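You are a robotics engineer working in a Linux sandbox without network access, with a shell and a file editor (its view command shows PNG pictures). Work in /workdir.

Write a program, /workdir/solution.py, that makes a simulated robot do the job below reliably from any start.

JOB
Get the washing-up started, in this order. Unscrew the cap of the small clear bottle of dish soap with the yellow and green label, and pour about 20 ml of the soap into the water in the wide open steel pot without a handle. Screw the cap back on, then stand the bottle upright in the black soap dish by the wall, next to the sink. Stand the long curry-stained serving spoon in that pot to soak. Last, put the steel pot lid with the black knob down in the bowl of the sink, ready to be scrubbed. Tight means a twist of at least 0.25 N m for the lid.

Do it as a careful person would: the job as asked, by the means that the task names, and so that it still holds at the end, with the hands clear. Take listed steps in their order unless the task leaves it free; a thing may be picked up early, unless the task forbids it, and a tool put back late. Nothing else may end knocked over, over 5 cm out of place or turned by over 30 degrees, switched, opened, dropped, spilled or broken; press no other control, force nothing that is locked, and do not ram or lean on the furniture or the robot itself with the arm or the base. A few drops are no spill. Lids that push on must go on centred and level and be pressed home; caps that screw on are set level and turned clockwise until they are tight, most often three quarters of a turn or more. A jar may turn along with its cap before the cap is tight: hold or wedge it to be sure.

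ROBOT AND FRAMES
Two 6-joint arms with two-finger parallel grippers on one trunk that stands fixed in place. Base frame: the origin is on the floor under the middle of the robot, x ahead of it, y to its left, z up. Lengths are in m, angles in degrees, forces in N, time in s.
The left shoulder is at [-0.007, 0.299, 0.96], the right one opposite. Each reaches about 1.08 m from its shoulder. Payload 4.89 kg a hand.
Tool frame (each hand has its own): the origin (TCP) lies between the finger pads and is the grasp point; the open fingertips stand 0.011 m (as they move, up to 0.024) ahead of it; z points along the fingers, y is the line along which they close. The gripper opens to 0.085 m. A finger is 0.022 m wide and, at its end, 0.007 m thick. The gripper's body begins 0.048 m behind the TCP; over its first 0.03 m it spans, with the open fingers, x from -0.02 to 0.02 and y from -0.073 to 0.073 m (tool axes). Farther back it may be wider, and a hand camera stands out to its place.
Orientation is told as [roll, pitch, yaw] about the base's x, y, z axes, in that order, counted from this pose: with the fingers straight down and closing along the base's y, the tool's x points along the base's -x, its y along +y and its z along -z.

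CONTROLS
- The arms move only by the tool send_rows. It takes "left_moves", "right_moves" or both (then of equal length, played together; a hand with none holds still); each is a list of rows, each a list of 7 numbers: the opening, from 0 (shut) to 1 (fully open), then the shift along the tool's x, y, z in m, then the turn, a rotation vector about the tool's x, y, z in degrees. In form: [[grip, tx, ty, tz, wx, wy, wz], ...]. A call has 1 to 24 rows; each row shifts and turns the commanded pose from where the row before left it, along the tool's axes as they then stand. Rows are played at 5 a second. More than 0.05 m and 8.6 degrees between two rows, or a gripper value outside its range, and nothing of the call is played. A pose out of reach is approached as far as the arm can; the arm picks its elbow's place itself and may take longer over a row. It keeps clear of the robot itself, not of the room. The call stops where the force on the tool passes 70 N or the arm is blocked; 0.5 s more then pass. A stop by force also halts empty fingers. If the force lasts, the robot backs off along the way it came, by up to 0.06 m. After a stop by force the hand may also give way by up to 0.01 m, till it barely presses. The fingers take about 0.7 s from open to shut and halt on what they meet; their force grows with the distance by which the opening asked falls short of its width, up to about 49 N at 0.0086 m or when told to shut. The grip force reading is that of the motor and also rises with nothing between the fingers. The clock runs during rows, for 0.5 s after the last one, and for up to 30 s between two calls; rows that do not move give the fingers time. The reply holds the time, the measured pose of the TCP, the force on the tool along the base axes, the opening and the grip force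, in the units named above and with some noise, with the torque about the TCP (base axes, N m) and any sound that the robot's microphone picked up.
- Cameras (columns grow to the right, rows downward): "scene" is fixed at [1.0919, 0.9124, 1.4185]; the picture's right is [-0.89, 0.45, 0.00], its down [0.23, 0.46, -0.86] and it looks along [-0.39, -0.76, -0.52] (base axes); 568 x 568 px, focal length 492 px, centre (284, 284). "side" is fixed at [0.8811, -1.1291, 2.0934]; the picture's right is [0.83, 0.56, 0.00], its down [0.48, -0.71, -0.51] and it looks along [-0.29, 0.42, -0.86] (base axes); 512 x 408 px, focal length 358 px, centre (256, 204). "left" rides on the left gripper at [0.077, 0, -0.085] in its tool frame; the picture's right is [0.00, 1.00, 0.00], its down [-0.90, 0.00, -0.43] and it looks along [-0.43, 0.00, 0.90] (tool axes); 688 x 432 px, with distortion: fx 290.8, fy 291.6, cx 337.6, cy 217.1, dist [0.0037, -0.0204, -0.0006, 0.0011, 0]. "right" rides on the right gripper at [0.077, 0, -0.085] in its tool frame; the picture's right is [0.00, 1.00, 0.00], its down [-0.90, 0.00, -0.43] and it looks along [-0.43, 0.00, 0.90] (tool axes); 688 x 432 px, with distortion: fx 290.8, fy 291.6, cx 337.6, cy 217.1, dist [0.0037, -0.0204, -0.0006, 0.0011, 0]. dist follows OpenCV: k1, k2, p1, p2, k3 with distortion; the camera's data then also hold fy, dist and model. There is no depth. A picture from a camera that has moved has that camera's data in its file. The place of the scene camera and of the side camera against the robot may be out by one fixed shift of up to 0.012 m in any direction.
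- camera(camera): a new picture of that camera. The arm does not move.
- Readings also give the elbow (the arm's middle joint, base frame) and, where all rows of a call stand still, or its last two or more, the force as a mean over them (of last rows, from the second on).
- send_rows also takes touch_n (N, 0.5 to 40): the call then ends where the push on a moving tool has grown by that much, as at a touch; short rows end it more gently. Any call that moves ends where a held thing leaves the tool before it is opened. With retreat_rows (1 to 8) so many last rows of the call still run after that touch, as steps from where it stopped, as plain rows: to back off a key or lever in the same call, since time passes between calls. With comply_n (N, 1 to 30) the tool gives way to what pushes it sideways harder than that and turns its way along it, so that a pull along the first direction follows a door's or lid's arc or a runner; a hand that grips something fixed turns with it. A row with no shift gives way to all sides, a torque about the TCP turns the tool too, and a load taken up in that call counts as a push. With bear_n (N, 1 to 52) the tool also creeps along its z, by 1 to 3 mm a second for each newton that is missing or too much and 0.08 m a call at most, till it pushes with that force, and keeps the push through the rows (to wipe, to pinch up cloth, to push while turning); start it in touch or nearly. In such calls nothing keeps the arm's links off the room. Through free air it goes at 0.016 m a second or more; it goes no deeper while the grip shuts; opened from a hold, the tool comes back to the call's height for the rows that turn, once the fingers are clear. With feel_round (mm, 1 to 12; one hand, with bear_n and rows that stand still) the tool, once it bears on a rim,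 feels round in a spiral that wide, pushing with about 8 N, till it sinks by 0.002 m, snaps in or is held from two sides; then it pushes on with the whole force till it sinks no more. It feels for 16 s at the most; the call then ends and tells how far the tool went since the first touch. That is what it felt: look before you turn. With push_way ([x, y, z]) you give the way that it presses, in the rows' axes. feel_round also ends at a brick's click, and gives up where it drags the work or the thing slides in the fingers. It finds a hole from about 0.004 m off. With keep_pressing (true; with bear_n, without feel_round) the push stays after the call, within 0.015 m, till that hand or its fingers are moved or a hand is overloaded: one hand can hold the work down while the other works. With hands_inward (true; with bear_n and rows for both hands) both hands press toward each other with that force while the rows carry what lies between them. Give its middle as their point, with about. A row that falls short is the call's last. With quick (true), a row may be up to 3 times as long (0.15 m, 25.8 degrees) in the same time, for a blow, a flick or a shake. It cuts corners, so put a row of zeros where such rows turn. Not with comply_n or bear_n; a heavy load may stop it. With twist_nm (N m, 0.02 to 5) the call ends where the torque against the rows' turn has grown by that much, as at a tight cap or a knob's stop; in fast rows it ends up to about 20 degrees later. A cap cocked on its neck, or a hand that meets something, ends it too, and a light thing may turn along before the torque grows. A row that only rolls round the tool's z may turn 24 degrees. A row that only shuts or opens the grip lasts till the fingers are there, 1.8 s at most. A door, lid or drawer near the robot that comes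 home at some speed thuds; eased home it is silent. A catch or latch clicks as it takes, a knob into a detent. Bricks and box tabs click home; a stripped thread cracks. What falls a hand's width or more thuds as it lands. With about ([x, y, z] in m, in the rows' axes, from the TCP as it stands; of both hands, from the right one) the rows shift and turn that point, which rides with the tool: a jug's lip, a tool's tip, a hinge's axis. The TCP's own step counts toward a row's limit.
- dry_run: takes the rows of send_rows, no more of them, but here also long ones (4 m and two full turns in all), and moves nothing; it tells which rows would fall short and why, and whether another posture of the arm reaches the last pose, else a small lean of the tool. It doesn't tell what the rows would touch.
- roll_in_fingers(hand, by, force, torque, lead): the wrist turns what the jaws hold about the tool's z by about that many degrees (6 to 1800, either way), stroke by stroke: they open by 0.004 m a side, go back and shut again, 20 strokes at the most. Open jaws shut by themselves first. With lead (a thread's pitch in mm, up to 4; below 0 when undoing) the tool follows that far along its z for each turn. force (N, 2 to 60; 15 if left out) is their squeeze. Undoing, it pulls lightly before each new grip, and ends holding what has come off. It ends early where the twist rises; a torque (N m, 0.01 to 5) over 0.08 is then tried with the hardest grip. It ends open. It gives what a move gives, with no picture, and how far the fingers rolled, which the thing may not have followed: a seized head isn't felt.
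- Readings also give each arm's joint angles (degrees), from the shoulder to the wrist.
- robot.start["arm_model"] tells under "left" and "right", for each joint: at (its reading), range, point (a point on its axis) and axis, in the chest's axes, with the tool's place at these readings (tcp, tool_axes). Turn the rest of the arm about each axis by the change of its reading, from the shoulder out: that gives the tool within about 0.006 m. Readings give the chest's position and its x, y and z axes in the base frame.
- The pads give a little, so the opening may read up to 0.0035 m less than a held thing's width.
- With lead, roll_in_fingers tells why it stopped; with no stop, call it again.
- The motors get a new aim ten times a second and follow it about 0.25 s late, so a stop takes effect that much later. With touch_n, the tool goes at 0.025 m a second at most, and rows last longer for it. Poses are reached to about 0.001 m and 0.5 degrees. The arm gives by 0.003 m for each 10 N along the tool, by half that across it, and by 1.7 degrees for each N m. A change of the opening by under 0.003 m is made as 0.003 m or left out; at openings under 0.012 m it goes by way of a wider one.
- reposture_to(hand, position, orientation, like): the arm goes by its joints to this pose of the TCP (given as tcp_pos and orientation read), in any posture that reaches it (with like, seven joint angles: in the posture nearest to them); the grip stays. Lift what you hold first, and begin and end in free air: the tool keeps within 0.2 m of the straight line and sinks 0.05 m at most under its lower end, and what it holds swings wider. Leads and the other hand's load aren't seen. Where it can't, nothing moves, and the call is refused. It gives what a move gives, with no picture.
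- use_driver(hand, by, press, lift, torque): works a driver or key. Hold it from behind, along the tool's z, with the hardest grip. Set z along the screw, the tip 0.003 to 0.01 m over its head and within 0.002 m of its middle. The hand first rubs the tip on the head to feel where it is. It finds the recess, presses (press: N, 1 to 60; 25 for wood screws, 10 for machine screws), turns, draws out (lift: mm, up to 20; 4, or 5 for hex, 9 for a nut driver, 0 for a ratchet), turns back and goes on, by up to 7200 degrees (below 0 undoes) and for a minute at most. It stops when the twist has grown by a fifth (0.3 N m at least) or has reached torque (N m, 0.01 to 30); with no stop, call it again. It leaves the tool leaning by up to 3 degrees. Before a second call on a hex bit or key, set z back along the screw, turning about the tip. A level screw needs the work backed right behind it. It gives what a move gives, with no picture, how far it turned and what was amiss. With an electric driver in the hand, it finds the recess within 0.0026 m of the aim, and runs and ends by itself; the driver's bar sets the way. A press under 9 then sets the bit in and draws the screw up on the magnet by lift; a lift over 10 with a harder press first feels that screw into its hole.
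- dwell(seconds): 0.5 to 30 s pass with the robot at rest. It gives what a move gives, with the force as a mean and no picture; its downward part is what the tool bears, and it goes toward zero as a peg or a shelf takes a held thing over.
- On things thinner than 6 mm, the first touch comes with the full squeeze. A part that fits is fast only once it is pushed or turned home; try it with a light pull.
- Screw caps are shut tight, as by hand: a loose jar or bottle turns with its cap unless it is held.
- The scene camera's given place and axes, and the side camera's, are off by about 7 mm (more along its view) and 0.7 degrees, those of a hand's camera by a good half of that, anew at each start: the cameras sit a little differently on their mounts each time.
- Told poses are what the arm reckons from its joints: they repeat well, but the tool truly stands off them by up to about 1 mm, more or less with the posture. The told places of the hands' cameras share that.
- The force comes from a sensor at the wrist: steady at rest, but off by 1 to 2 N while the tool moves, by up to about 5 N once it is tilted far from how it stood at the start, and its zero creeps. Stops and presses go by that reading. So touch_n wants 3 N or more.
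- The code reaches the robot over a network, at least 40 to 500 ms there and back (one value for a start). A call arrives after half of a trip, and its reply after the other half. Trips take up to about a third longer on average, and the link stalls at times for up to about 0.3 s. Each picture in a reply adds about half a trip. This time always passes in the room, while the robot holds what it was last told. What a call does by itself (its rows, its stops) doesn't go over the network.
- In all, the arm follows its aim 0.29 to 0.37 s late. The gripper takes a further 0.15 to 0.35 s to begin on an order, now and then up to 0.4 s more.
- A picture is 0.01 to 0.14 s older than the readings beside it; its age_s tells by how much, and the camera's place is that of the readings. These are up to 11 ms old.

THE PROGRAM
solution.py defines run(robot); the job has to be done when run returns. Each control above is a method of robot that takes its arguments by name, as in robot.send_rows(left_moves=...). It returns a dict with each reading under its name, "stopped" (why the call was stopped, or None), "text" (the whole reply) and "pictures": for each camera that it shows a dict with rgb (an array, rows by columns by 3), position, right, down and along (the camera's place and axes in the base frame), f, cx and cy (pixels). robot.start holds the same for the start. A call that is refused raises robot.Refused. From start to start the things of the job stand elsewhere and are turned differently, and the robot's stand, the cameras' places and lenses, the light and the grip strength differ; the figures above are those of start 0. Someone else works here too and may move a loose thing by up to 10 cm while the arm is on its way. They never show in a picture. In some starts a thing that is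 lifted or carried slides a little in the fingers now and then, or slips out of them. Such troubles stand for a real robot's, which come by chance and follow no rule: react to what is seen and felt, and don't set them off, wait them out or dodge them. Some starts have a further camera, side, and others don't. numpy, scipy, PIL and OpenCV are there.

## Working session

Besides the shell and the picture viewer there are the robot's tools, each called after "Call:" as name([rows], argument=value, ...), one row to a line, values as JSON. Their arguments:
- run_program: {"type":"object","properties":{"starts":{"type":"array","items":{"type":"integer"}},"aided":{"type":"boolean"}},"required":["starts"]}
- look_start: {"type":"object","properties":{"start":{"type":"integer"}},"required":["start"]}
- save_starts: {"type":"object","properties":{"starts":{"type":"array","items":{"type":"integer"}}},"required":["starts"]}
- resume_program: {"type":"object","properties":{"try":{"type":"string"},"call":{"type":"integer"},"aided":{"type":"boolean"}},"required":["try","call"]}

Start 0 reads:
clock: 0.0
left_tcp_pos: [0.4724, 0.0396, 1.1631]
left_orientation: [0.0, 0.0, 0.0]
left_wrist_force: [0.0, 0.0, 0.0]
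left_torque: [0.0, 0.0, 0.0]
left_width: 0.0851
left_gripper_force: 0.1
left_joint angles: [28.9, 7.3, 0.0, 79.3, 86.6, 90.0, 28.8]
left_elbow: [0.104, 0.388, 1.3821]
right_tcp_pos: [0.5079, -0.454, 1.2134]
right_orientation: [0.0, -0.1, 0.0]
right_wrist_force: [0.0, 0.0, 0.0]
right_torque: [0.0, 0.0, 0.0]
right_width: 0.0851
right_gripper_force: 0.0
right_joint angles: [-21.7, -7.6, 0.0, 86.7, 79.1, 90.0, -21.7]
right_elbow: [0.0101, -0.393, 1.381]
chest position: [-0.0001, 0.0, 0.9599]
chest axes: [[1.0, 0.0, 0.0], [0.0, 1.0, 0.0], [0.0, 0.0, 1.0]]
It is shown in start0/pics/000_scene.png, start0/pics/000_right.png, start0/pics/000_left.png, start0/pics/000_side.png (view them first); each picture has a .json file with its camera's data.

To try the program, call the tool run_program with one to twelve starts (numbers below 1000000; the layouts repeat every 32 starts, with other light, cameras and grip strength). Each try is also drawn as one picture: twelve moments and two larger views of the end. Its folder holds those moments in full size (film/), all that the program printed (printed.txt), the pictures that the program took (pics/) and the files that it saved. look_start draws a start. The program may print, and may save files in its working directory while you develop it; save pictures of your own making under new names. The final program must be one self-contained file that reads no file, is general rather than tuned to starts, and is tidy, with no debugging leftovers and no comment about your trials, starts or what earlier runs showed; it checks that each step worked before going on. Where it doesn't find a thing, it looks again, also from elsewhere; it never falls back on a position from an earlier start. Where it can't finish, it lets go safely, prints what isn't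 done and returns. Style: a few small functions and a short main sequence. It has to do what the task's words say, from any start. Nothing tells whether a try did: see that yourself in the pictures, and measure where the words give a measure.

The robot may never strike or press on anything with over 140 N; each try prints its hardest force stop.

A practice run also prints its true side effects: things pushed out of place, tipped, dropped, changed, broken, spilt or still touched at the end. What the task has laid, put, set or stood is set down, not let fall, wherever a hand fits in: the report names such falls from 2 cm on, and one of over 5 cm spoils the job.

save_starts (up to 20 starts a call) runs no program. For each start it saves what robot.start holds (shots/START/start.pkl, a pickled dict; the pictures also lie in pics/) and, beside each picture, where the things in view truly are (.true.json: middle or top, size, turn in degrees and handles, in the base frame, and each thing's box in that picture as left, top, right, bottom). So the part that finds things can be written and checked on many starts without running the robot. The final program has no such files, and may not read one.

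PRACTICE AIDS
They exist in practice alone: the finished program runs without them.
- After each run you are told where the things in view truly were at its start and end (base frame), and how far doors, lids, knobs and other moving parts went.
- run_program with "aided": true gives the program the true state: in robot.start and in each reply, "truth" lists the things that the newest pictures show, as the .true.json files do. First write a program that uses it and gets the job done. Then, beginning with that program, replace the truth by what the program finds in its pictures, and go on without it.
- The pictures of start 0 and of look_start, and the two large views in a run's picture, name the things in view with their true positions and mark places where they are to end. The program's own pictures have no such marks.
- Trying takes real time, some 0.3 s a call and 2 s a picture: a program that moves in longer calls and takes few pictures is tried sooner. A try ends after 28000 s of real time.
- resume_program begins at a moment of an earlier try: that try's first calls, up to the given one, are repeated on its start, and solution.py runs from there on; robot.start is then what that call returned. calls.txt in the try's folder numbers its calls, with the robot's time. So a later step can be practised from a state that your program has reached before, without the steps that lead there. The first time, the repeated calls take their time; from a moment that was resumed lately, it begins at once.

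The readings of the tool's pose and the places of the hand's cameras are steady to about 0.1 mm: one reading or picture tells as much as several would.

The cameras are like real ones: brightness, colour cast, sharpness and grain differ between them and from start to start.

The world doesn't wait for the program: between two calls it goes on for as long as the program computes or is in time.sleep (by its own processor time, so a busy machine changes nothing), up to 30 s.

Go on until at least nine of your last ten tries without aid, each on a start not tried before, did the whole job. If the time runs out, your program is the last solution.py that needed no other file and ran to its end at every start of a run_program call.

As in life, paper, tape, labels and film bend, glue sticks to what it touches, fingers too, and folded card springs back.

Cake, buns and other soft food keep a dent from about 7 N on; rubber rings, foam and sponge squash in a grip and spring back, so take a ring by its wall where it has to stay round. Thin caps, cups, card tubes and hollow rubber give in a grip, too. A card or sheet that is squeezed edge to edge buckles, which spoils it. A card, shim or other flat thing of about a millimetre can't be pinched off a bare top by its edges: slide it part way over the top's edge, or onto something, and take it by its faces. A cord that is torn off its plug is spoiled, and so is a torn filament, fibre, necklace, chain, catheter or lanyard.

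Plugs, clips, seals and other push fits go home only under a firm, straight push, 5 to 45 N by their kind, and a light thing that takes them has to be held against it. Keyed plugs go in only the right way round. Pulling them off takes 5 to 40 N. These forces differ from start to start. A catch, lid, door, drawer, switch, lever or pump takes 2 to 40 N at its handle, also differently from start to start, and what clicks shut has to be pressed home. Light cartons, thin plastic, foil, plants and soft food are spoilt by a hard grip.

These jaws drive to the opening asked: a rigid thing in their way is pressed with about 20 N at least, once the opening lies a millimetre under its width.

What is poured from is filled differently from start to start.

```bash
cd /workdir; ls -laR . | head -60; nproc; free -g; python3 -c "import cv2, numpy, scipy; print(cv2.__version__, numpy.__version__, scipy.__version__)"
```

```text
.:
total 16
drwxr-xr-x  4 agent agent 4096 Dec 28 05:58 .
drwxr-xr-x 22 root  root  4096 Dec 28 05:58 ..
drwxr-xr-x  2 agent agent 4096 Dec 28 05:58 pics
drwxr-xr-x  3 agent agent 4096 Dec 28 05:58 start0

./pics:
total 8
drwxr-xr-x 2 agent agent 4096 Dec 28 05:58 .
drwxr-xr-x 4 agent agent 4096 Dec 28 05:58 ..

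./start0:
total 12
drwxr-xr-x 3 agent agent 4096 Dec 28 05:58 .
drwxr-xr-x 4 agent agent 4096 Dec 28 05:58 ..
drwxr-xr-x 2 agent agent 4096 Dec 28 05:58 pics

./start0/pics:
total 1748
drwxr-xr-x 2 agent agent   4096 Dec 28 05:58 .
drwxr-xr-x 3 agent agent   4096 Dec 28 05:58 ..
-rw-r--r-- 1 agent agent    273 Jan  1  1970 000_left.json
-rw-r--r-- 1 agent agent 449678 Jan  1  1970 000_left.png
-rw-r--r-- 1 agent agent    271 Jan  1  1970 000_right.json
-rw-r--r-- 1 agent agent 419276 Jan  1  1970 000_right.png
-rw-r--r-- 1 agent agent    198 Jan  1  1970 000_scene.json
-rw-r--r-- 1 agent agent 492438 Jan  1  1970 000_scene.png
-rw-r--r-- 1 agent agent    198 Jan  1  1970 000_side.json
-rw-r--r-- 1 agent agent 393475 Jan  1  1970 000_side.png
2
               total        used        free      shared  buff/cache   available
Mem:               3           0           3           0           0           3
Swap:              0           0           0
4.12.0 2.3.5 1.16.1
```

View /workdir/start0/pics/000_scene.png

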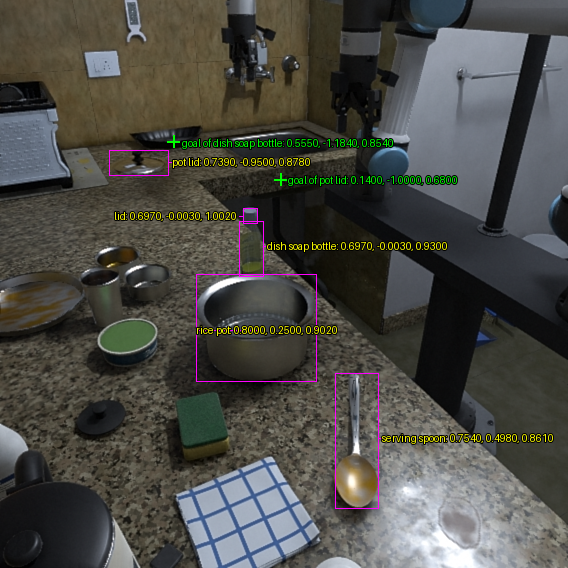

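View /workdir/start0/pics/000_side.png

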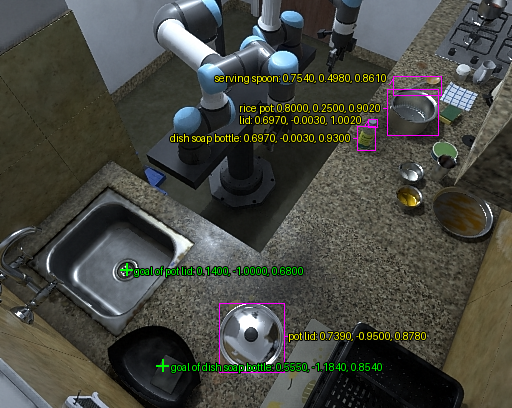

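View /workdir/start0/pics/000_left.png

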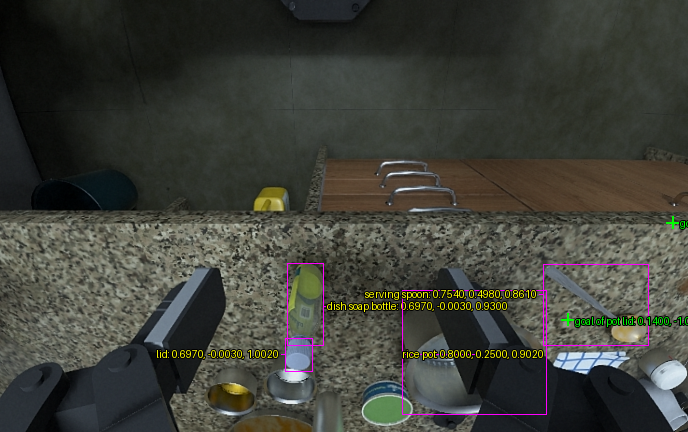

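View /workdir/start0/pics/000_right.png

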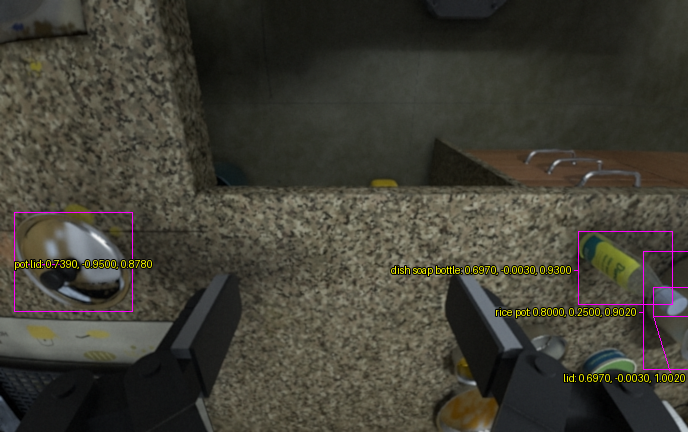

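Call:
save_starts(starts=[0,1,2,3,4,5,6,7,8,9,10,11,12,13,14,15,16,17,18,19])

```text
shots/0: start.pkl, pics/000_scene.true.json, pics/000_right.true.json, pics/000_left.true.json, pics/000_side.true.json
shots/1: start.pkl, pics/000_scene.true.json, pics/000_right.true.json, pics/000_left.true.json, pics/000_side.true.json
shots/2: start.pkl, pics/000_scene.true.json, pics/000_right.true.json, pics/000_left.true.json, pics/000_side.true.json
shots/3: start.pkl, pics/000_scene.true.json, pics/000_right.true.json, pics/000_left.true.json, pics/000_side.true.json
shots/4: start.pkl, pics/000_scene.true.json, pics/000_right.true.json, pics/000_left.true.json, pics/000_side.true.json
shots/5: start.pkl, pics/000_scene.true.json, pics/000_right.true.json, pics/000_left.true.json, pics/000_side.true.json
shots/6: start.pkl, pics/000_scene.true.json, pics/000_right.true.json, pics/000_left.true.json, pics/000_side.true.json
shots/7: start.pkl, pics/000_scene.true.json, pics/000_right.true.json, pics/000_left.true.json, pics/000_side.true.json
shots/8: start.pkl, pics/000_scene.true.json, pics/000_right.true.json, pics/000_left.true.json, pics/000_side.true.json
shots/9: start.pkl, pics/000_scene.true.json, pics/000_right.true.json, pics/000_left.true.json, pics/000_side.true.json
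shots/10: start.pkl, pics/000_scene.true.json, pics/000_right.true.json, pics/000_left.true.json, pics/000_side.true.json
shots/11: start.pkl, pics/000_scene.true.json, pics/000_right.true.json, pics/000_left.true.json, pics/000_side.true.json
shots/12: start.pkl, pics/000_scene.true.json, pics/000_right.true.json, pics/000_left.true.json, pics/000_side.true.json
shots/13: start.pkl, pics/000_scene.true.json, pics/000_right.true.json, pics/000_left.true.json, pics/000_side.true.json
shots/14: start.pkl, pics/000_scene.true.json, pics/000_right.true.json, pics/000_left.true.json, pics/000_side.true.json
shots/15: start.pkl, pics/000_scene.true.json, pics/000_right.true.json, pics/000_left.true.json, pics/000_side.true.json
shots/16: start.pkl, pics/000_scene.true.json, pics/000_right.true.json, pics/000_left.true.json, pics/000_side.true.json
shots/17: start.pkl, pics/000_scene.true.json, pics/000_right.true.json, pics/000_left.true.json, pics/000_side.true.json
shots/18: start.pkl, pics/000_scene.true.json, pics/000_right.true.json, pics/000_left.true.json, pics/000_side.true.json
shots/19: start.pkl, pics/000_scene.true.json, pics/000_right.true.json, pics/000_left.true.json, pics/000_side.true.json
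```

```bash
cd /workdir; cat start0/pics/*.json; ls -R shots | head -40
```

```text
{"position": [0.3962, 0.039, 1.2469], "right": [0.0016, 1.0, 0.0011], "down": [0.9024, -0.0019, 0.4308], "along": [0.4308, 0.0004, -0.9024], "f": 290.8, "cx": 337.6, "cy": 217.1, "fy": 291.6, "dist": [0.0037, -0.0204, -0.0006, 0.0011, 0], "model": "radial", "age_s": 0.042}{"position": [0.4306, -0.4544, 1.298], "right": [0.0009, 1.0, 0.0015], "down": [0.902, -0.0015, 0.4317], "along": [0.4317, 0.001, -0.902], "f": 290.8, "cx": 337.6, "cy": 217.1, "fy": 291.6, "dist": [0.0037, -0.0204, -0.0006, 0.0011, 0], "model": "radial", "age_s": 0.052}{"position": [1.0919, 0.9124, 1.4185], "right": [-0.8919, 0.4523, 0.0], "down": [0.2336, 0.4607, -0.8562], "along": [-0.3872, -0.7637, -0.5166], "f": 491.5, "cx": 284.0, "cy": 284.0, "age_s": 0.046}{"position": [0.8811, -1.1291, 2.0934], "right": [0.8286, 0.5598, 0.0], "down": [0.4811, -0.7121, -0.5113], "along": [-0.2862, 0.4237, -0.8594], "f": 358.1, "cx": 256.0, "cy": 204.0, "age_s": 0.044}shots:
0
1
10
11
12
13
14
15
16
17
18
19
2
3
4
5
6
7
8
9

shots/0:
pics
start.pkl

shots/0/pics:
000_left.json
000_left.png
000_left.true.json
000_right.json
000_right.png
000_right.true.json
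000_scene.json
000_scene.png
000_scene.true.json
000_side.json
000_side.png
000_side.true.json
```

Call:
save_starts(starts=[20,21,22,23,24,25,26,27,28,29,30,31])

```text
shots/20: start.pkl, pics/000_scene.true.json, pics/000_right.true.json, pics/000_left.true.json, pics/000_side.true.json
shots/21: start.pkl, pics/000_scene.true.json, pics/000_right.true.json, pics/000_left.true.json, pics/000_side.true.json
shots/22: start.pkl, pics/000_scene.true.json, pics/000_right.true.json, pics/000_left.true.json, pics/000_side.true.json
shots/23: start.pkl, pics/000_scene.true.json, pics/000_right.true.json, pics/000_left.true.json, pics/000_side.true.json
shots/24: start.pkl, pics/000_scene.true.json, pics/000_right.true.json, pics/000_left.true.json, pics/000_side.true.json
shots/25: start.pkl, pics/000_scene.true.json, pics/000_right.true.json, pics/000_left.true.json, pics/000_side.true.json
shots/26: start.pkl, pics/000_scene.true.json, pics/000_right.true.json, pics/000_left.true.json, pics/000_side.true.json
shots/27: start.pkl, pics/000_scene.true.json, pics/000_right.true.json, pics/000_left.true.json, pics/000_side.true.json
shots/28: start.pkl, pics/000_scene.true.json, pics/000_right.true.json, pics/000_left.true.json, pics/000_side.true.json
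shots/29: start.pkl, pics/000_scene.true.json, pics/000_right.true.json, pics/000_left.true.json, pics/000_side.true.json
shots/30: start.pkl, pics/000_scene.true.json, pics/000_right.true.json, pics/000_left.true.json, pics/000_side.true.json
shots/31: start.pkl, pics/000_scene.true.json, pics/000_right.true.json, pics/000_left.true.json, pics/000_side.true.json
```

```bash
cd /workdir; cat shots/0/pics/000_side.true.json; echo; cat shots/0/pics/000_scene.true.json; python3 -c "
import pickle
d=pickle.load(open('shots/0/start.pkl','rb'))
for k,v in d.items():
    if k=='pictures':
        for c,p in v.items(): print(c,{a:(b if a!='rgb' else b.shape) for a,b in p.items()})
    else: print(k,':',v)
"
```

```text
{"time_s": 0.0, "things": [{"name": "dish soap bottle", "centre": [0.697, -0.003, 0.93], "size": [0.058, 0.043, 0.16], "yaw": 21.0, "tilt": 0, "foot_top_z": [0.85, 1.01], "box": [357, 126, 375, 150]}, {"name": "rice pot", "centre": [0.8, 0.25, 0.902], "size": [0.208, 0.203, 0.105], "yaw": -180.0, "tilt": 0, "foot_top_z": [0.85, 0.955], "box": [387, 89, 438, 135]}, {"name": "black soap dish", "top": [0.555, -1.184, 0.854], "size": [0.19, 0.116], "yaw": 180.0}, {"name": "serving spoon", "centre": [0.754, 0.498, 0.861], "size": [0.268, 0.057, 0.021], "yaw": 56.0, "tilt": 0, "foot_top_z": [0.85, 0.872], "handles": [[0.733, 0.467, 0.86]], "box": [393, 76, 441, 95]}, {"name": "pot lid", "centre": [0.739, -0.95, 0.878], "size": [0.216, 0.216, 0.056], "yaw": -83.0, "tilt": 0, "foot_top_z": [0.85, 0.905], "handles": [[0.739, -0.95, 0.898]], "box": [219, 303, 284, 372]}, {"name": "sink", "top": [0.14, -1.0, 0.68], "size": [0.32, 0.27], "yaw": -180.0}, {"name": "lid", "centre": [0.697, -0.003, 1.002], "size": [0.029, 0.029, 0.022], "yaw": 21.0, "tilt": 0, "foot_top_z": [0.991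, 1.013], "box": [368, 119, 377, 127]}]}
{"time_s": 0.0, "things": [{"name": "dish soap bottle", "centre": [0.697, -0.003, 0.93], "size": [0.058, 0.043, 0.16], "yaw": 21.0, "tilt": 0, "foot_top_z": [0.85, 1.01], "box": [239, 221, 263, 276]}, {"name": "rice pot", "centre": [0.8, 0.25, 0.902], "size": [0.208, 0.203, 0.105], "yaw": -180.0, "tilt": 0, "foot_top_z": [0.85, 0.955], "box": [196, 274, 316, 381]}, {"name": "black soap dish", "top": [0.555, -1.184, 0.854], "size": [0.19, 0.116], "yaw": 180.0}, {"name": "serving spoon", "centre": [0.754, 0.498, 0.861], "size": [0.268, 0.057, 0.021], "yaw": 56.0, "tilt": 0, "foot_top_z": [0.85, 0.872], "handles": [[0.733, 0.467, 0.86]], "box": [335, 373, 378, 508]}, {"name": "pot lid", "centre": [0.739, -0.95, 0.878], "size": [0.216, 0.216, 0.056], "yaw": -83.0, "tilt": 0, "foot_top_z": [0.85, 0.905], "handles": [[0.739, -0.95, 0.898]], "box": [109, 150, 168, 175]}, {"name": "sink", "top": [0.14, -1.0, 0.68], "size": [0.32, 0.27], "yaw": -180.0}, {"name": "lid", "centre": [0.697, -0.003, 1.002], "size": [0.029, 0.029, 0.022], "yaw": 21.0, "tilt": 0, "foot_top_z": [0.991, 1.013], "box": [243, 208, 257, 223]}]}stopped : None
text : clock: 0.0
left_tcp_pos: [0.4724, 0.0396, 1.1631]
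left_orientation: [0.0, 0.0, 0.0]
left_wrist_force: [0.0, 0.0, 0.0]
left_torque: [0.0, 0.0, 0.0]
left_width: 0.0851
left_gripper_force: 0.1
left_joint angles: [28.9, 7.3, 0.0, 79.3, 86.6, 90.0, 28.8]
left_elbow: [0.104, 0.388, 1.3821]
right_tcp_pos: [0.5079, -0.454, 1.2134]
right_orientation: [0.0, -0.1, 0.0]
right_wrist_force: [0.0, 0.0, 0.0]
right_torque: [0.0, 0.0, 0.0]
right_width: 0.0851
right_gripper_force: 0.0
right_joint angles: [-21.7, -7.6, 0.0, 86.7, 79.1, 90.0, -21.7]
right_elbow: [0.0101, -0.393, 1.381]
chest position: [-0.0001, 0.0, 0.9599]
chest axes: [[1.0, 0.0, 0.0], [0.0, 1.0, 0.0], [0.0, 0.0, 1.0]]
clock : 0.0
left_tcp_pos : [0.4724, 0.0396, 1.1631]
left_orientation : [0.0, 0.0, 0.0]
left_wrist_force : [0.0, 0.0, 0.0]
left_torque : [0.0, 0.0, 0.0]
left_width : 0.0851
left_gripper_force : 0.1
left_joint angles : [28.9, 7.3, 0.0, 79.3, 86.6, 90.0, 28.8]
left_elbow : [0.104, 0.388, 1.3821]
right_tcp_pos : [0.5079, -0.454, 1.2134]
right_orientation : [0.0, -0.1, 0.0]
right_wrist_force : [0.0, 0.0, 0.0]
right_torque : [0.0, 0.0, 0.0]
right_width : 0.0851
right_gripper_force : 0.0
right_joint angles : [-21.7, -7.6, 0.0, 86.7, 79.1, 90.0, -21.7]
right_elbow : [0.0101, -0.393, 1.381]
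chest position : [-0.0001, 0.0, 0.9599]
chest axes : [[1.0, 0.0, 0.0], [0.0, 1.0, 0.0], [0.0, 0.0, 1.0]]
scene {'position': array([1.0919, 0.9124, 1.4185]), 'right': array([-0.8919,  0.4523,  0.    ]), 'down': array([ 0.2336,  0.4607, -0.8562]), 'along': array([-0.3872, -0.7637, -0.5166]), 'f': 491.5, 'cx': 284.0, 'cy': 284.0, 'age_s': 0.046, 'rgb': (568, 568, 3)}
right {'position': array([ 0.4306, -0.4544,  1.298 ]), 'right': array([9.0e-04, 1.0e+00, 1.5e-03]), 'down': array([ 0.902 , -0.0015,  0.4317]), 'along': array([ 0.4317,  0.001 , -0.902 ]), 'f': 290.8, 'cx': 337.6, 'cy': 217.1, 'fy': 291.6, 'dist': array([ 0.0037, -0.0204, -0.0006,  0.0011,  0.    ]), 'model': 'radial', 'age_s': 0.052, 'rgb': (432, 688, 3)}
left {'position': array([0.3962, 0.039 , 1.2469]), 'right': array([0.0016, 1.    , 0.0011]), 'down': array([ 0.9024, -0.0019,  0.4308]), 'along': array([ 4.308e-01,  4.000e-04, -9.024e-01]), 'f': 290.8, 'cx': 337.6, 'cy': 217.1, 'fy': 291.6, 'dist': array([ 0.0037, -0.0204, -0.0006,  0.0011,  0.    ]), 'model': 'radial', 'age_s': 0.042, 'rgb': (432, 688, 3)}
side {'position': array([ 0.8811, -1.1291,  2.0934]), 'right': array([0.8286, 0.5598, 0.    ]), 'down': array([ 0.4811, -0.7121, -0.5113]), 'along': array([-0.2862,  0.4237, -0.8594]), 'f': 358.1, 'cx': 256.0, 'cy': 204.0, 'age_s': 0.044, 'rgb': (408, 512, 3)}
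arm_model : {'left': {'at': [28.86, 7.25, 0.0, 79.33, 86.56, 90.0, 28.84], 'range': [[-170.0, 170.0], [-95.0, 112.0], [0.0, 0.0], [2.0, 164.0], [-66.0, 273.0], [-170.0, 170.0], [-175.0, 175.0]], 'point': [[0.06, 0.42, 0.0], [-0.0066, 0.2991, 0.0], [-0.0066, 0.2991, 0.0], [0.1036, 0.388, 0.4216], [0.4463, 0.1991, 0.445], [0.385, 0.0879, 0.445], [0.4726, 0.0396, 0.3449]], 'axis': [[0.0, 0.0, -1.0], [0.4827, 0.8758, 0.0], [0.0, 0.0, 0.0], [0.4827, 0.8758, 0.0], [-0.4827, -0.8758, 0.0], [0.8758, -0.4827, -0.0004], [0.0003, -0.0002, 1.0]], 'slides': [False, False, False, False, False, False, False], 'tcp': [0.4725, 0.0397, 0.2029], 'tool_axes': [[-1.0, 0.0004, 0.0003], [0.0004, 1.0, 0.0002], [-0.0003, 0.0002, -1.0]]}, 'right': {'at': [-21.71, -7.61, 0.0, 86.69, 79.13, 89.95, -21.73], 'range': [[-170.0, 170.0], [-95.0, 112.0], [0.0, 0.0], [2.0, 164.0], [-66.0, 273.0], [-170.0, 170.0], [-175.0, 175.0]], 'point': [[0.06, -0.42, 0.0], [0.111, -0.2918, 0.0], [0.111, -0.2918, 0.0], [0.0103, -0.3927, 0.4213], [0.3679, -0.535, 0.4955], [0.4149, -0.417, 0.4955], [0.5079, -0.454, 0.3956]], 'axis': [[0.0, 0.0, 1.0], [0.3698, 0.9291, 0.0], [0.0, 0.0, 0.0], [0.3698, 0.9291, 0.0], [-0.3698, -0.9291, 0.0], [-0.9291, 0.3698, -0.0009], [0.0012, 0.0004, -1.0]], 'slides': [False, False, False, False, False, False, False], 'tcp': [0.5081, -0.4539, 0.2536], 'tool_axes': [[-1.0, -0.0004, -0.0012], [-0.0004, 1.0, 0.0004], [0.0012, 0.0004, -1.0]]}}
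```

```bash
cd /workdir; cat > summ.py <<'EOF'
import json,glob,pickle,sys
for s in range(32):
    T={}
    for f in glob.glob(f'shots/{s}/pics/*.true.json'):
        for t in json.load(open(f))['things']: T[t['name']]=t
    d=pickle.load(open(f'shots/{s}/start.pkl','rb'))
    print(s, list(d['pictures']), 'L',d['left_tcp_pos'],d['left_orientation'],'R',d['right_tcp_pos'],d['right_orientation'], d['chest position'])
    for n,t in T.items():
        print('    ',n,t.get('centre',t.get('top')),t['size'],t['yaw'],t.get('foot_top_z',''),t.get('handles',''))
EOF
python3 summ.py | head -130
```

```text
0 ['scene', 'right', 'left', 'side'] L [0.4724, 0.0396, 1.1631] [0.0, 0.0, 0.0] R [0.5079, -0.454, 1.2134] [0.0, -0.1, 0.0] [-0.0001, 0.0, 0.9599]
     dish soap bottle [0.697, -0.003, 0.93] [0.058, 0.043, 0.16] 21.0 [0.85, 1.01] 
     rice pot [0.8, 0.25, 0.902] [0.208, 0.203, 0.105] -180.0 [0.85, 0.955] 
     black soap dish [0.555, -1.184, 0.854] [0.19, 0.116] 180.0  
     serving spoon [0.754, 0.498, 0.861] [0.268, 0.057, 0.021] 56.0 [0.85, 0.872] [[0.733, 0.467, 0.86]]
     pot lid [0.739, -0.95, 0.878] [0.216, 0.216, 0.056] -83.0 [0.85, 0.905] [[0.739, -0.95, 0.898]]
     sink [0.14, -1.0, 0.68] [0.32, 0.27] -180.0  
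     lid [0.697, -0.003, 1.002] [0.029, 0.029, 0.022] 21.0 [0.991, 1.013] 
1 ['scene', 'right', 'left', 'side'] L [0.4377, 0.4671, 1.2014] [0.0, -0.1, 0.0] R [0.4979, -0.5192, 1.1927] [-0.2, -0.1, 0.2] [0.0, -0.0, 0.9599]
     dish soap bottle [0.867, -0.009, 0.93] [0.058, 0.043, 0.16] -74.0 [0.85, 1.01] 
     rice pot [0.703, 0.147, 0.854] [0.129, 0.129] -78.0  
     black soap dish [0.555, -1.284, 0.854] [0.19, 0.116] 180.0  
     serving spoon [0.716, 0.467, 0.861] [0.268, 0.057, 0.021] 110.0 [0.85, 0.872] [[0.729, 0.432, 0.86]]
     pot lid [0.488, -0.995, 0.878] [0.216, 0.216, 0.056] -75.0 [0.85, 0.905] [[0.488, -0.995, 0.898]]
     sink [0.14, -1.1, 0.68] [0.32, 0.27] -180.0  
2 ['scene', 'right', 'left', 'side'] L [0.3845, 0.0524, 1.2836] [0.0, 0.0, 0.1] R [0.3952, -0.3975, 1.271] [0.0, 0.0, 0.0] [0.0001, 0.0001, 0.9602]
     dish soap bottle [0.742, 0.015, 0.93] [0.058, 0.043, 0.16] 139.0 [0.85, 1.01] 
     rice pot [0.781, 0.256, 0.854] [0.129, 0.129] 99.0  
     black soap dish [0.555, -1.234, 0.854] [0.19, 0.116] 180.0  
     serving spoon [0.712, 0.546, 0.861] [0.268, 0.057, 0.021] 122.0 [0.85, 0.872] [[0.732, 0.514, 0.86]]
     pot lid [0.51, -0.87, 0.878] [0.216, 0.216, 0.056] -101.0 [0.85, 0.905] [[0.51, -0.87, 0.898]]
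     sink [0.14, -1.05, 0.68] [0.32, 0.27] -180.0  
3 ['scene', 'right', 'left', 'side'] L [0.3881, -0.0002, 1.227] [0.0, 0.0, 0.0] R [0.457, -0.6084, 1.1992] [-0.1, 0.0, 0.0] [-0.0001, -0.0001, 0.96]
     dish soap bottle [0.88, -0.226, 0.93] [0.058, 0.043, 0.16] -113.0 [0.85, 1.01] 
     rice pot [0.782, 0.157, 0.902] [0.208, 0.203, 0.105] -39.0 [0.85, 0.955] 
     black soap dish [0.604, -1.284, 0.854] [0.19, 0.116] 180.0  
     serving spoon [0.751, 0.421, 0.861] [0.268, 0.057, 0.021] -170.0 [0.85, 0.872] [[0.788, 0.427, 0.86]]
     pot lid [0.694, -0.894, 0.878] [0.216, 0.216, 0.056] 38.0 [0.85, 0.905] [[0.694, -0.894, 0.898]]
     sink [0.19, -1.1, 0.68] [0.32, 0.27] 180.0  
4 ['scene', 'right', 'left', 'side'] L [0.3877, 0.0006, 1.2586] [0.0, 0.0, -0.1] R [0.4711, -0.6, 1.231] [0.0, 0.1, -0.1] [0.0, 0.0, 0.9601]
     dish soap bottle [0.7, -0.068, 0.93] [0.058, 0.043, 0.16] 162.0 [0.85, 1.01] 
     rice pot [0.756, 0.15, 0.854] [0.129, 0.129] -146.0  
     black soap dish [0.554, -1.334, 0.854] [0.19, 0.116] 180.0  
     serving spoon [0.743, 0.508, 0.861] [0.268, 0.057, 0.021] 110.0 [0.85, 0.872] [[0.756, 0.473, 0.86]]
     pot lid [0.697, -0.915, 0.878] [0.216, 0.216, 0.056] 164.0 [0.85, 0.905] [[0.697, -0.915, 0.898]]
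     lid [0.7, -0.068, 1.002] [0.029, 0.029, 0.022] 162.0 [0.991, 1.013] 
5 ['scene', 'right', 'left', 'side'] L [0.4315, 0.5186, 1.185] [0.0, 0.1, 0.0] R [0.4937, -0.3296, 1.2205] [0.0, 0.0, -0.1] [-0.0001, 0.0001, 0.96]
     dish soap bottle [0.947, 0.148, 0.93] [0.058, 0.043, 0.16] -25.0 [0.85, 1.01] 
     rice pot [0.747, 0.166, 0.902] [0.208, 0.203, 0.105] -104.0 [0.85, 0.955] 
     black soap dish [0.604, -1.234, 0.854] [0.19, 0.116] 180.0  
     serving spoon [0.753, 0.597, 0.861] [0.268, 0.057, 0.021] 142.0 [0.85, 0.872] [[0.783, 0.573, 0.86]]
     pot lid [0.674, -0.936, 0.878] [0.216, 0.216, 0.056] 42.0 [0.85, 0.905] [[0.674, -0.936, 0.898]]
     sink [0.19, -1.05, 0.68] [0.32, 0.27] 180.0  
6 ['scene', 'right', 'left', 'side'] L [0.3868, 0.0323, 1.2186] [0.0, 0.0, 0.0] R [0.4619, -0.4214, 1.2016] [0.0, 0.1, 0.0] [-0.0001, -0.0001, 0.9599]
     dish soap bottle [0.654, -0.001, 0.93] [0.058, 0.043, 0.16] -71.0 [0.85, 1.01] 
     rice pot [0.831, 0.17, 0.854] [0.129, 0.129] -1.0  
     black soap dish [0.555, -1.234, 0.854] [0.19, 0.116] 180.0  
     serving spoon [0.716, 0.474, 0.861] [0.268, 0.057, 0.021] 121.0 [0.85, 0.872] [[0.736, 0.442, 0.86]]
     pot lid [0.659, -0.913, 0.878] [0.216, 0.216, 0.056] 101.0 [0.85, 0.905] [[0.659, -0.913, 0.898]]
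     sink [0.14, -1.05, 0.68] [0.32, 0.27] -180.0  
     lid [0.654, -0.001, 1.002] [0.029, 0.029, 0.022] -71.0 [0.991, 1.013] 
7 ['scene', 'right', 'left', 'side'] L [0.4394, 0.4594, 1.2393] [0.0, 0.0, 0.0] R [0.4684, -0.5086, 1.1996] [0.0, -0.2, -0.1] [0.0, -0.0, 0.9599]
     dish soap bottle [0.812, -0.07, 0.93] [0.058, 0.043, 0.16] 112.0 [0.85, 1.01] 
     rice pot [0.853, 0.11, 0.854] [0.129, 0.129] 1.0  
     black soap dish [0.604, -1.284, 0.854] [0.19, 0.116] 180.0  
     serving spoon [0.77, 0.334, 0.861] [0.268, 0.057, 0.021] 167.0 [0.85, 0.872] [[0.807, 0.325, 0.86]]
     pot lid [0.682, -0.915, 0.878] [0.216, 0.216, 0.056] -107.0 [0.85, 0.905] [[0.682, -0.915, 0.898]]
     sink [0.19, -1.1, 0.68] [0.32, 0.27] 180.0  
8 ['scene', 'right', 'left', 'side'] L [0.3878, -0.0214, 1.2133] [0.0, 0.0, 0.1] R [0.3903, -0.4026, 1.2794] [0.0, -0.1, 0.1] [0.0002, -0.0001, 0.9601]
     dish soap bottle [0.678, -0.003, 0.93] [0.058, 0.043, 0.16] -38.0 [0.85, 1.01] 
     rice pot [0.756, 0.177, 0.854] [0.129, 0.129] -10.0  
     black soap dish [0.555, -1.284, 0.854] [0.19, 0.116] 180.0  
     serving spoon [0.727, 0.546, 0.861] [0.268, 0.057, 0.021] -21.0 [0.85, 0.872] [[0.692, 0.559, 0.86]]
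     pot lid [0.725, -0.882, 0.878] [0.216, 0.216, 0.056] 11.0 [0.85, 0.905] [[0.725, -0.882, 0.898]]
     sink [0.14, -1.1, 0.68] [0.32, 0.27] -180.0  
     lid [0.678, -0.003, 1.002] [0.029, 0.029, 0.022] -38.0 [0.991, 1.013] 
9 ['scene', 'right', 'left', 'side'] L [0.3883, -0.0068, 1.2432] [0.0, 0.0, 0.0] R [0.4616, -0.5384, 1.1895] [0.0, 0.0, -0.1] [-0.0001, 0.0002, 0.9601]
     dish soap bottle [0.777, -0.052, 0.93] [0.058, 0.043, 0.16] -24.0 [0.85, 1.01] 
     rice pot [0.765, 0.125, 0.902] [0.208, 0.203, 0.105] -15.0 [0.85, 0.955] 
     black soap dish [0.554, -1.334, 0.854] [0.19, 0.116] 180.0  
     serving spoon [0.662, 0.479, 0.861] [0.268, 0.057, 0.021] 75.0 [0.85, 0.872] [[0.652, 0.443, 0.86]]
     pot lid [0.527, -0.95, 0.878] [0.216, 0.216, 0.056] 178.0 [0.85, 0.905] [[0.527, -0.95, 0.898]]
10 ['scene', 'right', 'left', 'side'] L [0.4291, 0.4775, 1.2443] [0.0, -0.1, 0.0] R [0.4432, -0.3985, 1.2234] [-0.1, 0.0, 0.0] [0.0001, 0.0001, 0.9599]
     dish soap bottle [0.933, -0.043, 0.93] [0.058, 0.043, 0.16] 2.0 [0.85, 1.01] 
     rice pot [0.716, 0.17, 0.854] [0.129, 0.129] 39.0  
     black soap dish [0.554, -1.284, 0.854] [0.19, 0.116] 180.0  
     serving spoon [0.718, 0.415, 0.861] [0.268, 0.057, 0.021] 23.0 [0.85, 0.872] [[0.684, 0.4, 0.86]]
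     pot lid [0.724, -1.006, 0.878] [0.216, 0.216, 0.056] 70.0 [0.85, 0.905] [[0.724, -1.006, 0.898]]
11 ['scene', 'right', 'left', 'side'] L [0.4742, -0.0087, 1.1631] [0.0, 0.0, -0.1] R [0.4317, -0.4694, 1.2027] [-0.1, -0.1, -0.1] [0.0, 0.0, 0.9602]
     dish soap bottle [0.676, 0.046, 0.93] [0.058, 0.043, 0.16] 93.0 [0.85, 1.01] 
     rice pot [0.8, 0.2, 0.854] [0.129, 0.129] 180.0  
     black soap dish [0.554, -1.234, 0.854] [0.19, 0.116] 180.0  
     serving spoon [0.709, 0.443, 0.861] [0.268, 0.057, 0.021] 175.0 [0.85, 0.872] [[0.747, 0.44, 0.86]]
     pot lid [0.582, -0.897, 0.878] [0.216, 0.216, 0.056] -66.0 [0.85, 0.905] [[0.582, -0.897, 0.898]]
     lid [0.676, 0.046, 1.002] [0.029, 0.029, 0.022] 93.0 [0.991, 1.013] 
12 ['scene', 'right', 'left', 'side'] L [0.3872, 0.0204, 1.2427] [0.1, 0.1, 0.1] R [0.4653, -0.4383, 1.2004] [0.0, 0.0, 0.0] [-0.0, -0.0001, 0.9599]
     dish soap bottle [0.828, -0.162, 0.93] [0.058, 0.043, 0.16] -14.0 [0.85, 1.01] 
     rice pot [0.725, 0.167, 0.854] [0.129, 0.129] -19.0  
     black soap dish [0.555, -1.284, 0.854] [0.19, 0.116] 180.0  
     serving spoon [0.707, 0.457, 0.861] [0.268, 0.057, 0.021] 24.0 [0.85, 0.872] [[0.673, 0.441, 0.86]]
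     pot lid [0.711, -0.838, 0.878] [0.216, 0.216, 0.056] 123.0 [0.85, 0.905] [[0.711, -0.838, 0.898]]
13 ['scene', 'right', 'left', 'side'] L [0.3877, -0.0043, 1.1987] [0.0, -0.1, -0.1] R [0.4336, -0.5577, 1.2282] [0.0, -0.1, -0.1] [-0.0001, 0.0001, 0.9601]
     dish soap bottle [0.889, -0.242, 0.93] [0.058, 0.043, 0.16] 158.0 [0.85, 1.01] 
     rice pot [0.796, 0.115, 0.854] [0.129, 0.129] 167.0  
     black soap dish [0.604, -1.284, 0.854] [0.19, 0.116] 180.0  
     serving spoon [0.778, 0.49, 0.861] [0.268, 0.057, 0.021] -155.0 [0.85, 0.872] [[0.812, 0.506, 0.86]]
     pot lid [0.769, -0.956, 0.878] [0.216, 0.216, 0.056] 125.0 [0.85, 0.905] [[0.769, -0.956, 0.898]]
     sink [0.19, -1.1, 0.68] [0.32, 0.27] 180.0  
14 ['scene', 'right', 'left', 'side'] L [0.4432, 0.433, 1.1972] [0.0, 0.0, 0.0] R [0.4809, -0.5004, 1.1989] [0.0, 0.0, 0.0] [-0.0, 0.0, 0.9601]
     dish soap bottle [0.81, -0.078, 0.93] [0.058, 0.043, 0.16] -151.0 [0.85, 1.01] 
     rice pot [0.699, 0.091, 0.854] [0.129, 0.129] -168.0  
     black soap dish [0.555, -1.334, 0.854] [0.19, 0.116] 180.0  
     serving spoon [0.745, 0.345, 0.861] [0.268, 0.057, 0.021] -153.0 [0.85, 0.872] [[0.778, 0.362, 0.86]]
     pot lid [0.464, -0.981, 0.878] [0.216, 0.216, 0.056] 2.0 [0.85, 0.905] [[0.464, -0.981, 0.898]]
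15 ['scene', 'right', 'left', 'side'] L [0.3869, -0.0319, 1.2329] [0.0, 0.0, 0.1] R [0.4718, -0.4983, 1.2318] [0.0, 0.0, 0.0] [0.0001, -0.0001, 0.96]
     dish soap bottle [0.806, -0.278, 0.93] [0.058, 0.043, 0.16] 96.0 [0.85, 1.01] 
     rice pot [0.722, 0.045, 0.854] [0.129, 0.129] -134.0  
     black soap dish [0.555, -1.334, 0.854] [0.19, 0.116] 180.0  
     serving spoon [0.809, 0.363, 0.861] [0.268, 0.057, 0.021] 93.0 [0.85, 0.872] [[0.811, 0.326, 0.86]]
     pot lid [0.692, -1.047, 0.878] [0.216, 0.216, 0.056] -134.0 [0.85, 0.905] [[0.692, -1.047, 0.898]]
     sink [0.14, -1.15, 0.68] [0.32, 0.27] -180.0  
16 ['scene', 'right', 'left', 'side'] L [0.3877, -0.0159, 1.2167] [0.1, 0.0, -0.1] R [0.3398, -0.4969, 1.2797] [-0.1, -0.1, 0.1] [0.0, -0.0, 0.9599]
     dish soap bottle [0.677, -0.098, 0.93] [0.058, 0.043, 0.16] -168.0 [0.85, 1.01] 
     rice pot [0.72, 0.116, 0.854] [0.129, 0.129] 147.0  
     black soap dish [0.554, -1.284, 0.854] [0.19, 0.116] 180.0  
     serving spoon [0.74, 0.509, 0.861] [0.268, 0.057, 0.021] 177.0 [0.85, 0.872] [[0.778, 0.507, 0.86]]
     pot lid [0.644, -0.936, 0.878] [0.216, 0.216, 0.056] 29.0 [0.85, 0.905] [[0.644, -0.936, 0.898]]
     sink [0.14, -1.1, 0.68] [0.32, 0.27] 180.0  
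     lid [0.677, -0.098, 1.002] [0.029, 0.029, 0.022] -168.0 [0.991, 1.013] 
17 ['scene', 'right', 'left', 'side'] L [0.4746, -0.0129, 1.1628] [0.0, 0.0, 0.0] R [0.494, -0.545, 1.2443] [0.0, 0.0, -0.1] [0.0, -0.0001, 0.96]
     dish soap bottle [0.803, -0.171, 0.93] [0.058, 0.043, 0.16] -56.0 [0.85, 1.01] 
     rice pot [0.783, 0.135, 0.902] [0.208, 0.203, 0.105] -63.0 [0.85, 0.955] 
     black soap dish [0.604, -1.334, 0.854] [0.19, 0.116] 180.0  
     serving spoon [0.832, 0.464, 0.861] [0.268, 0.057, 0.021] -85.0 [0.85, 0.872] [[0.829, 0.501, 0.86]]
     pot lid [0.745, -0.968, 0.878] [0.216, 0.216, 0.056] -76.0 [0.85, 0.905] [[0.745, -0.968, 0.898]]
     sink [0.19, -1.15, 0.68] [0.32, 0.27] 180.0  
     lid [0.803, -0.171, 1.002] [0.029, 0.029, 0.022] -56.0 [0.991, 1.013] 
18 ['scene', 'right', 'left', 'side'] L [0.3849, 0.046, 1.228] [-0.1, -0.1, 0.0] R [0.4035, -0.3889, 1.2762] [0.0, 0.0, 0.0] [0.0002, -0.0, 0.9598]
     dish soap bottle [0.817, 0.055, 0.93] [0.058, 0.043, 0.16] -48.0 [0.85, 1.01] 
     rice pot [0.712, 0.239, 0.854] [0.129, 0.129] -161.0  Exception ignored on flushing sys.stdout:
BrokenPipeError: [Errno 32] Broken pipe
```

```bash
cd /workdir; cat > summ.py <<'EOF'
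import json,glob,pickle,sys
import numpy as np
for s in range(32):
    T={}
    for f in glob.glob(f'shots/{s}/pics/*.true.json'):
        for t in json.load(open(f))['things']: T[t['name']]=t
    d=pickle.load(open(f'shots/{s}/start.pkl','rb'))
    g=lambda n:(T[n].get('centre',T[n].get('top'))[:2] if n in T else None)
    print(s, len(d['pictures']), 'B',g('dish soap bottle'),int(T['dish soap bottle']['yaw']),'P',g('rice pot'),'S',g('serving spoon'),int(T['serving spoon']['yaw']),'L',g('pot lid'),'D',g('black soap dish'),'K',g('sink'), 'cam',np.round(d['pictures']['scene']['position'],2))
EOF
python3 summ.py
python3 -c "
from PIL import Image
for cam,sz,n,c in (('scene',(400,400),16,4),):
  for k in (0,16):
    M=Image.new('RGB',(sz[0]*c,sz[1]*(n//c)))
    for i in range(n):
        M.paste(Image.open(f'shots/{k+i}/pics/000_{cam}.png').resize(sz),(i%c*sz[0],i//c*sz[1]))
    M.save(f'/tmp/m_{cam}{k}.png')
"
```

```text
0 4 B [0.697, -0.003] 21 P [0.8, 0.25] S [0.754, 0.498] 56 L [0.739, -0.95] D [0.555, -1.184] K [0.14, -1.0] cam [1.09 0.91 1.42]
1 4 B [0.867, -0.009] -74 P [0.703, 0.147] S [0.716, 0.467] 110 L [0.488, -0.995] D [0.555, -1.284] K [0.14, -1.1] cam [1.11 0.91 1.19]
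2 4 B [0.742, 0.015] 139 P [0.781, 0.256] S [0.712, 0.546] 122 L [0.51, -0.87] D [0.555, -1.234] K [0.14, -1.05] cam [0.65 1.15 1.24]
3 4 B [0.88, -0.226] -113 P [0.782, 0.157] S [0.751, 0.421] -170 L [0.694, -0.894] D [0.604, -1.284] K [0.19, -1.1] cam [0.93 1.26 1.32]
4 4 B [0.7, -0.068] 162 P [0.756, 0.15] S [0.743, 0.508] 110 L [0.697, -0.915] D [0.554, -1.334] K None cam [0.69 1.1  1.26]
5 4 B [0.947, 0.148] -25 P [0.747, 0.166] S [0.753, 0.597] 142 L [0.674, -0.936] D [0.604, -1.234] K [0.19, -1.05] cam [0.93 1.48 1.31]
6 4 B [0.654, -0.001] -71 P [0.831, 0.17] S [0.716, 0.474] 121 L [0.659, -0.913] D [0.555, -1.234] K [0.14, -1.05] cam [0.8  1.04 1.23]
7 4 B [0.812, -0.07] 112 P [0.853, 0.11] S [0.77, 0.334] 167 L [0.682, -0.915] D [0.604, -1.284] K [0.19, -1.1] cam [0.78 0.87 1.26]
8 4 B [0.678, -0.003] -38 P [0.756, 0.177] S [0.727, 0.546] -21 L [0.725, -0.882] D [0.555, -1.284] K [0.14, -1.1] cam [1.05 0.88 1.58]
9 4 B [0.777, -0.052] -24 P [0.765, 0.125] S [0.662, 0.479] 75 L [0.527, -0.95] D [0.554, -1.334] K None cam [0.82 1.   1.3 ]
10 4 B [0.933, -0.043] 2 P [0.716, 0.17] S [0.718, 0.415] 23 L [0.724, -1.006] D [0.554, -1.284] K None cam [0.87 0.91 1.32]
11 4 B [0.676, 0.046] 93 P [0.8, 0.2] S [0.709, 0.443] 175 L [0.582, -0.897] D [0.554, -1.234] K None cam [0.82 0.94 1.2 ]
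12 4 B [0.828, -0.162] -14 P [0.725, 0.167] S [0.707, 0.457] 24 L [0.711, -0.838] D [0.555, -1.284] K None cam [1.02 1.18 1.65]
13 4 B [0.889, -0.242] 158 P [0.796, 0.115] S [0.778, 0.49] -155 L [0.769, -0.956] D [0.604, -1.284] K [0.19, -1.1] cam [0.99 0.92 1.47]
14 4 B [0.81, -0.078] -151 P [0.699, 0.091] S [0.745, 0.345] -153 L [0.464, -0.981] D [0.555, -1.334] K None cam [0.85 0.87 1.29]
15 4 B [0.806, -0.278] 96 P [0.722, 0.045] S [0.809, 0.363] 93 L [0.692, -1.047] D [0.555, -1.334] K [0.14, -1.15] cam [0.77 1.32 1.26]
16 4 B [0.677, -0.098] -168 P [0.72, 0.116] S [0.74, 0.509] 177 L [0.644, -0.936] D [0.554, -1.284] K [0.14, -1.1] cam [0.9  1.27 1.58]
17 4 B [0.803, -0.171] -56 P [0.783, 0.135] S [0.832, 0.464] -85 L [0.745, -0.968] D [0.604, -1.334] K [0.19, -1.15] cam [1.13 0.92 1.29]
18 4 B [0.817, 0.055] -48 P [0.712, 0.239] S [0.695, 0.596] 33 L [0.695, -0.916] D [0.555, -1.184] K [0.14, -1.0] cam [1.13 0.93 1.45]
19 4 B [0.628, -0.007] -165 P [0.8, 0.1] S [0.79, 0.371] 68 L [0.555, -1.057] D [0.554, -1.334] K None cam [1.16 0.77 1.41]
20 4 B [0.656, -0.106] -23 P [0.728, 0.083] S [0.714, 0.465] -112 L [0.519, -0.931] D [0.555, -1.334] K None cam [0.93 0.93 1.45]
21 4 B [0.82, -0.114] 58 P [0.746, 0.092] S [0.681, 0.466] -113 L [0.51, -1.014] D [0.554, -1.284] K None cam [0.92 0.93 1.41]
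22 4 B [0.68, -0.032] 12 P [0.766, 0.175] S [0.772, 0.545] 104 L [0.658, -0.831] D [0.554, -1.234] K [0.14, -1.05] cam [1.13 0.99 1.24]
23 4 B [0.727, -0.135] -24 P [0.719, 0.05] S [0.698, 0.263] -176 L [0.597, -1.088] D [0.554, -1.334] K [0.14, -1.15] cam [0.69 0.78 1.46]
24 4 B [0.911, -0.035] -61 P [0.819, 0.19] S [0.791, 0.394] -7 L [0.796, -0.917] D [0.604, -1.284] K [0.19, -1.1] cam [0.76 0.93 1.29]
25 4 B [0.91, -0.22] 70 P [0.736, 0.095] S [0.843, 0.474] 108 L [0.622, -0.887] D [0.605, -1.234] K [0.19, -1.05] cam [0.98 0.97 1.44]
26 4 B [0.832, -0.033] 100 P [0.864, 0.135] S [0.818, 0.504] 100 L [0.563, -0.922] D [0.605, -1.234] K [0.19, -1.05] cam [1.15 0.93 1.37]
27 4 B [0.802, -0.204] 20 P [0.729, 0.151] S [0.708, 0.522] 141 L [0.634, -0.928] D [0.554, -1.284] K None cam [0.66 1.11 1.28]
28 4 B [0.828, -0.002] 165 P [0.831, 0.194] S [0.709, 0.569] 90 L [0.626, -0.773] D [0.555, -1.184] K None cam [0.92 0.99 1.52]
29 4 B [0.799, -0.102] 7 P [0.695, 0.063] S [0.719, 0.363] 174 L [0.746, -1.036] D [0.555, -1.284] K [0.14, -1.1] cam [0.96 0.71 1.53]
30 4 B [0.806, -0.141] -27 P [0.745, 0.041] S [0.769, 0.507] -165 L [0.741, -0.987] D [0.605, -1.284] K [0.19, -1.1] cam [0.83 1.33 1.55]
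31 4 B [0.781, -0.215] -59 P [0.745, 0.154] S [0.806, 0.546] 101 L [0.718, -0.859] D [0.555, -1.284] K None cam [1.13 0.99 1.32]
```

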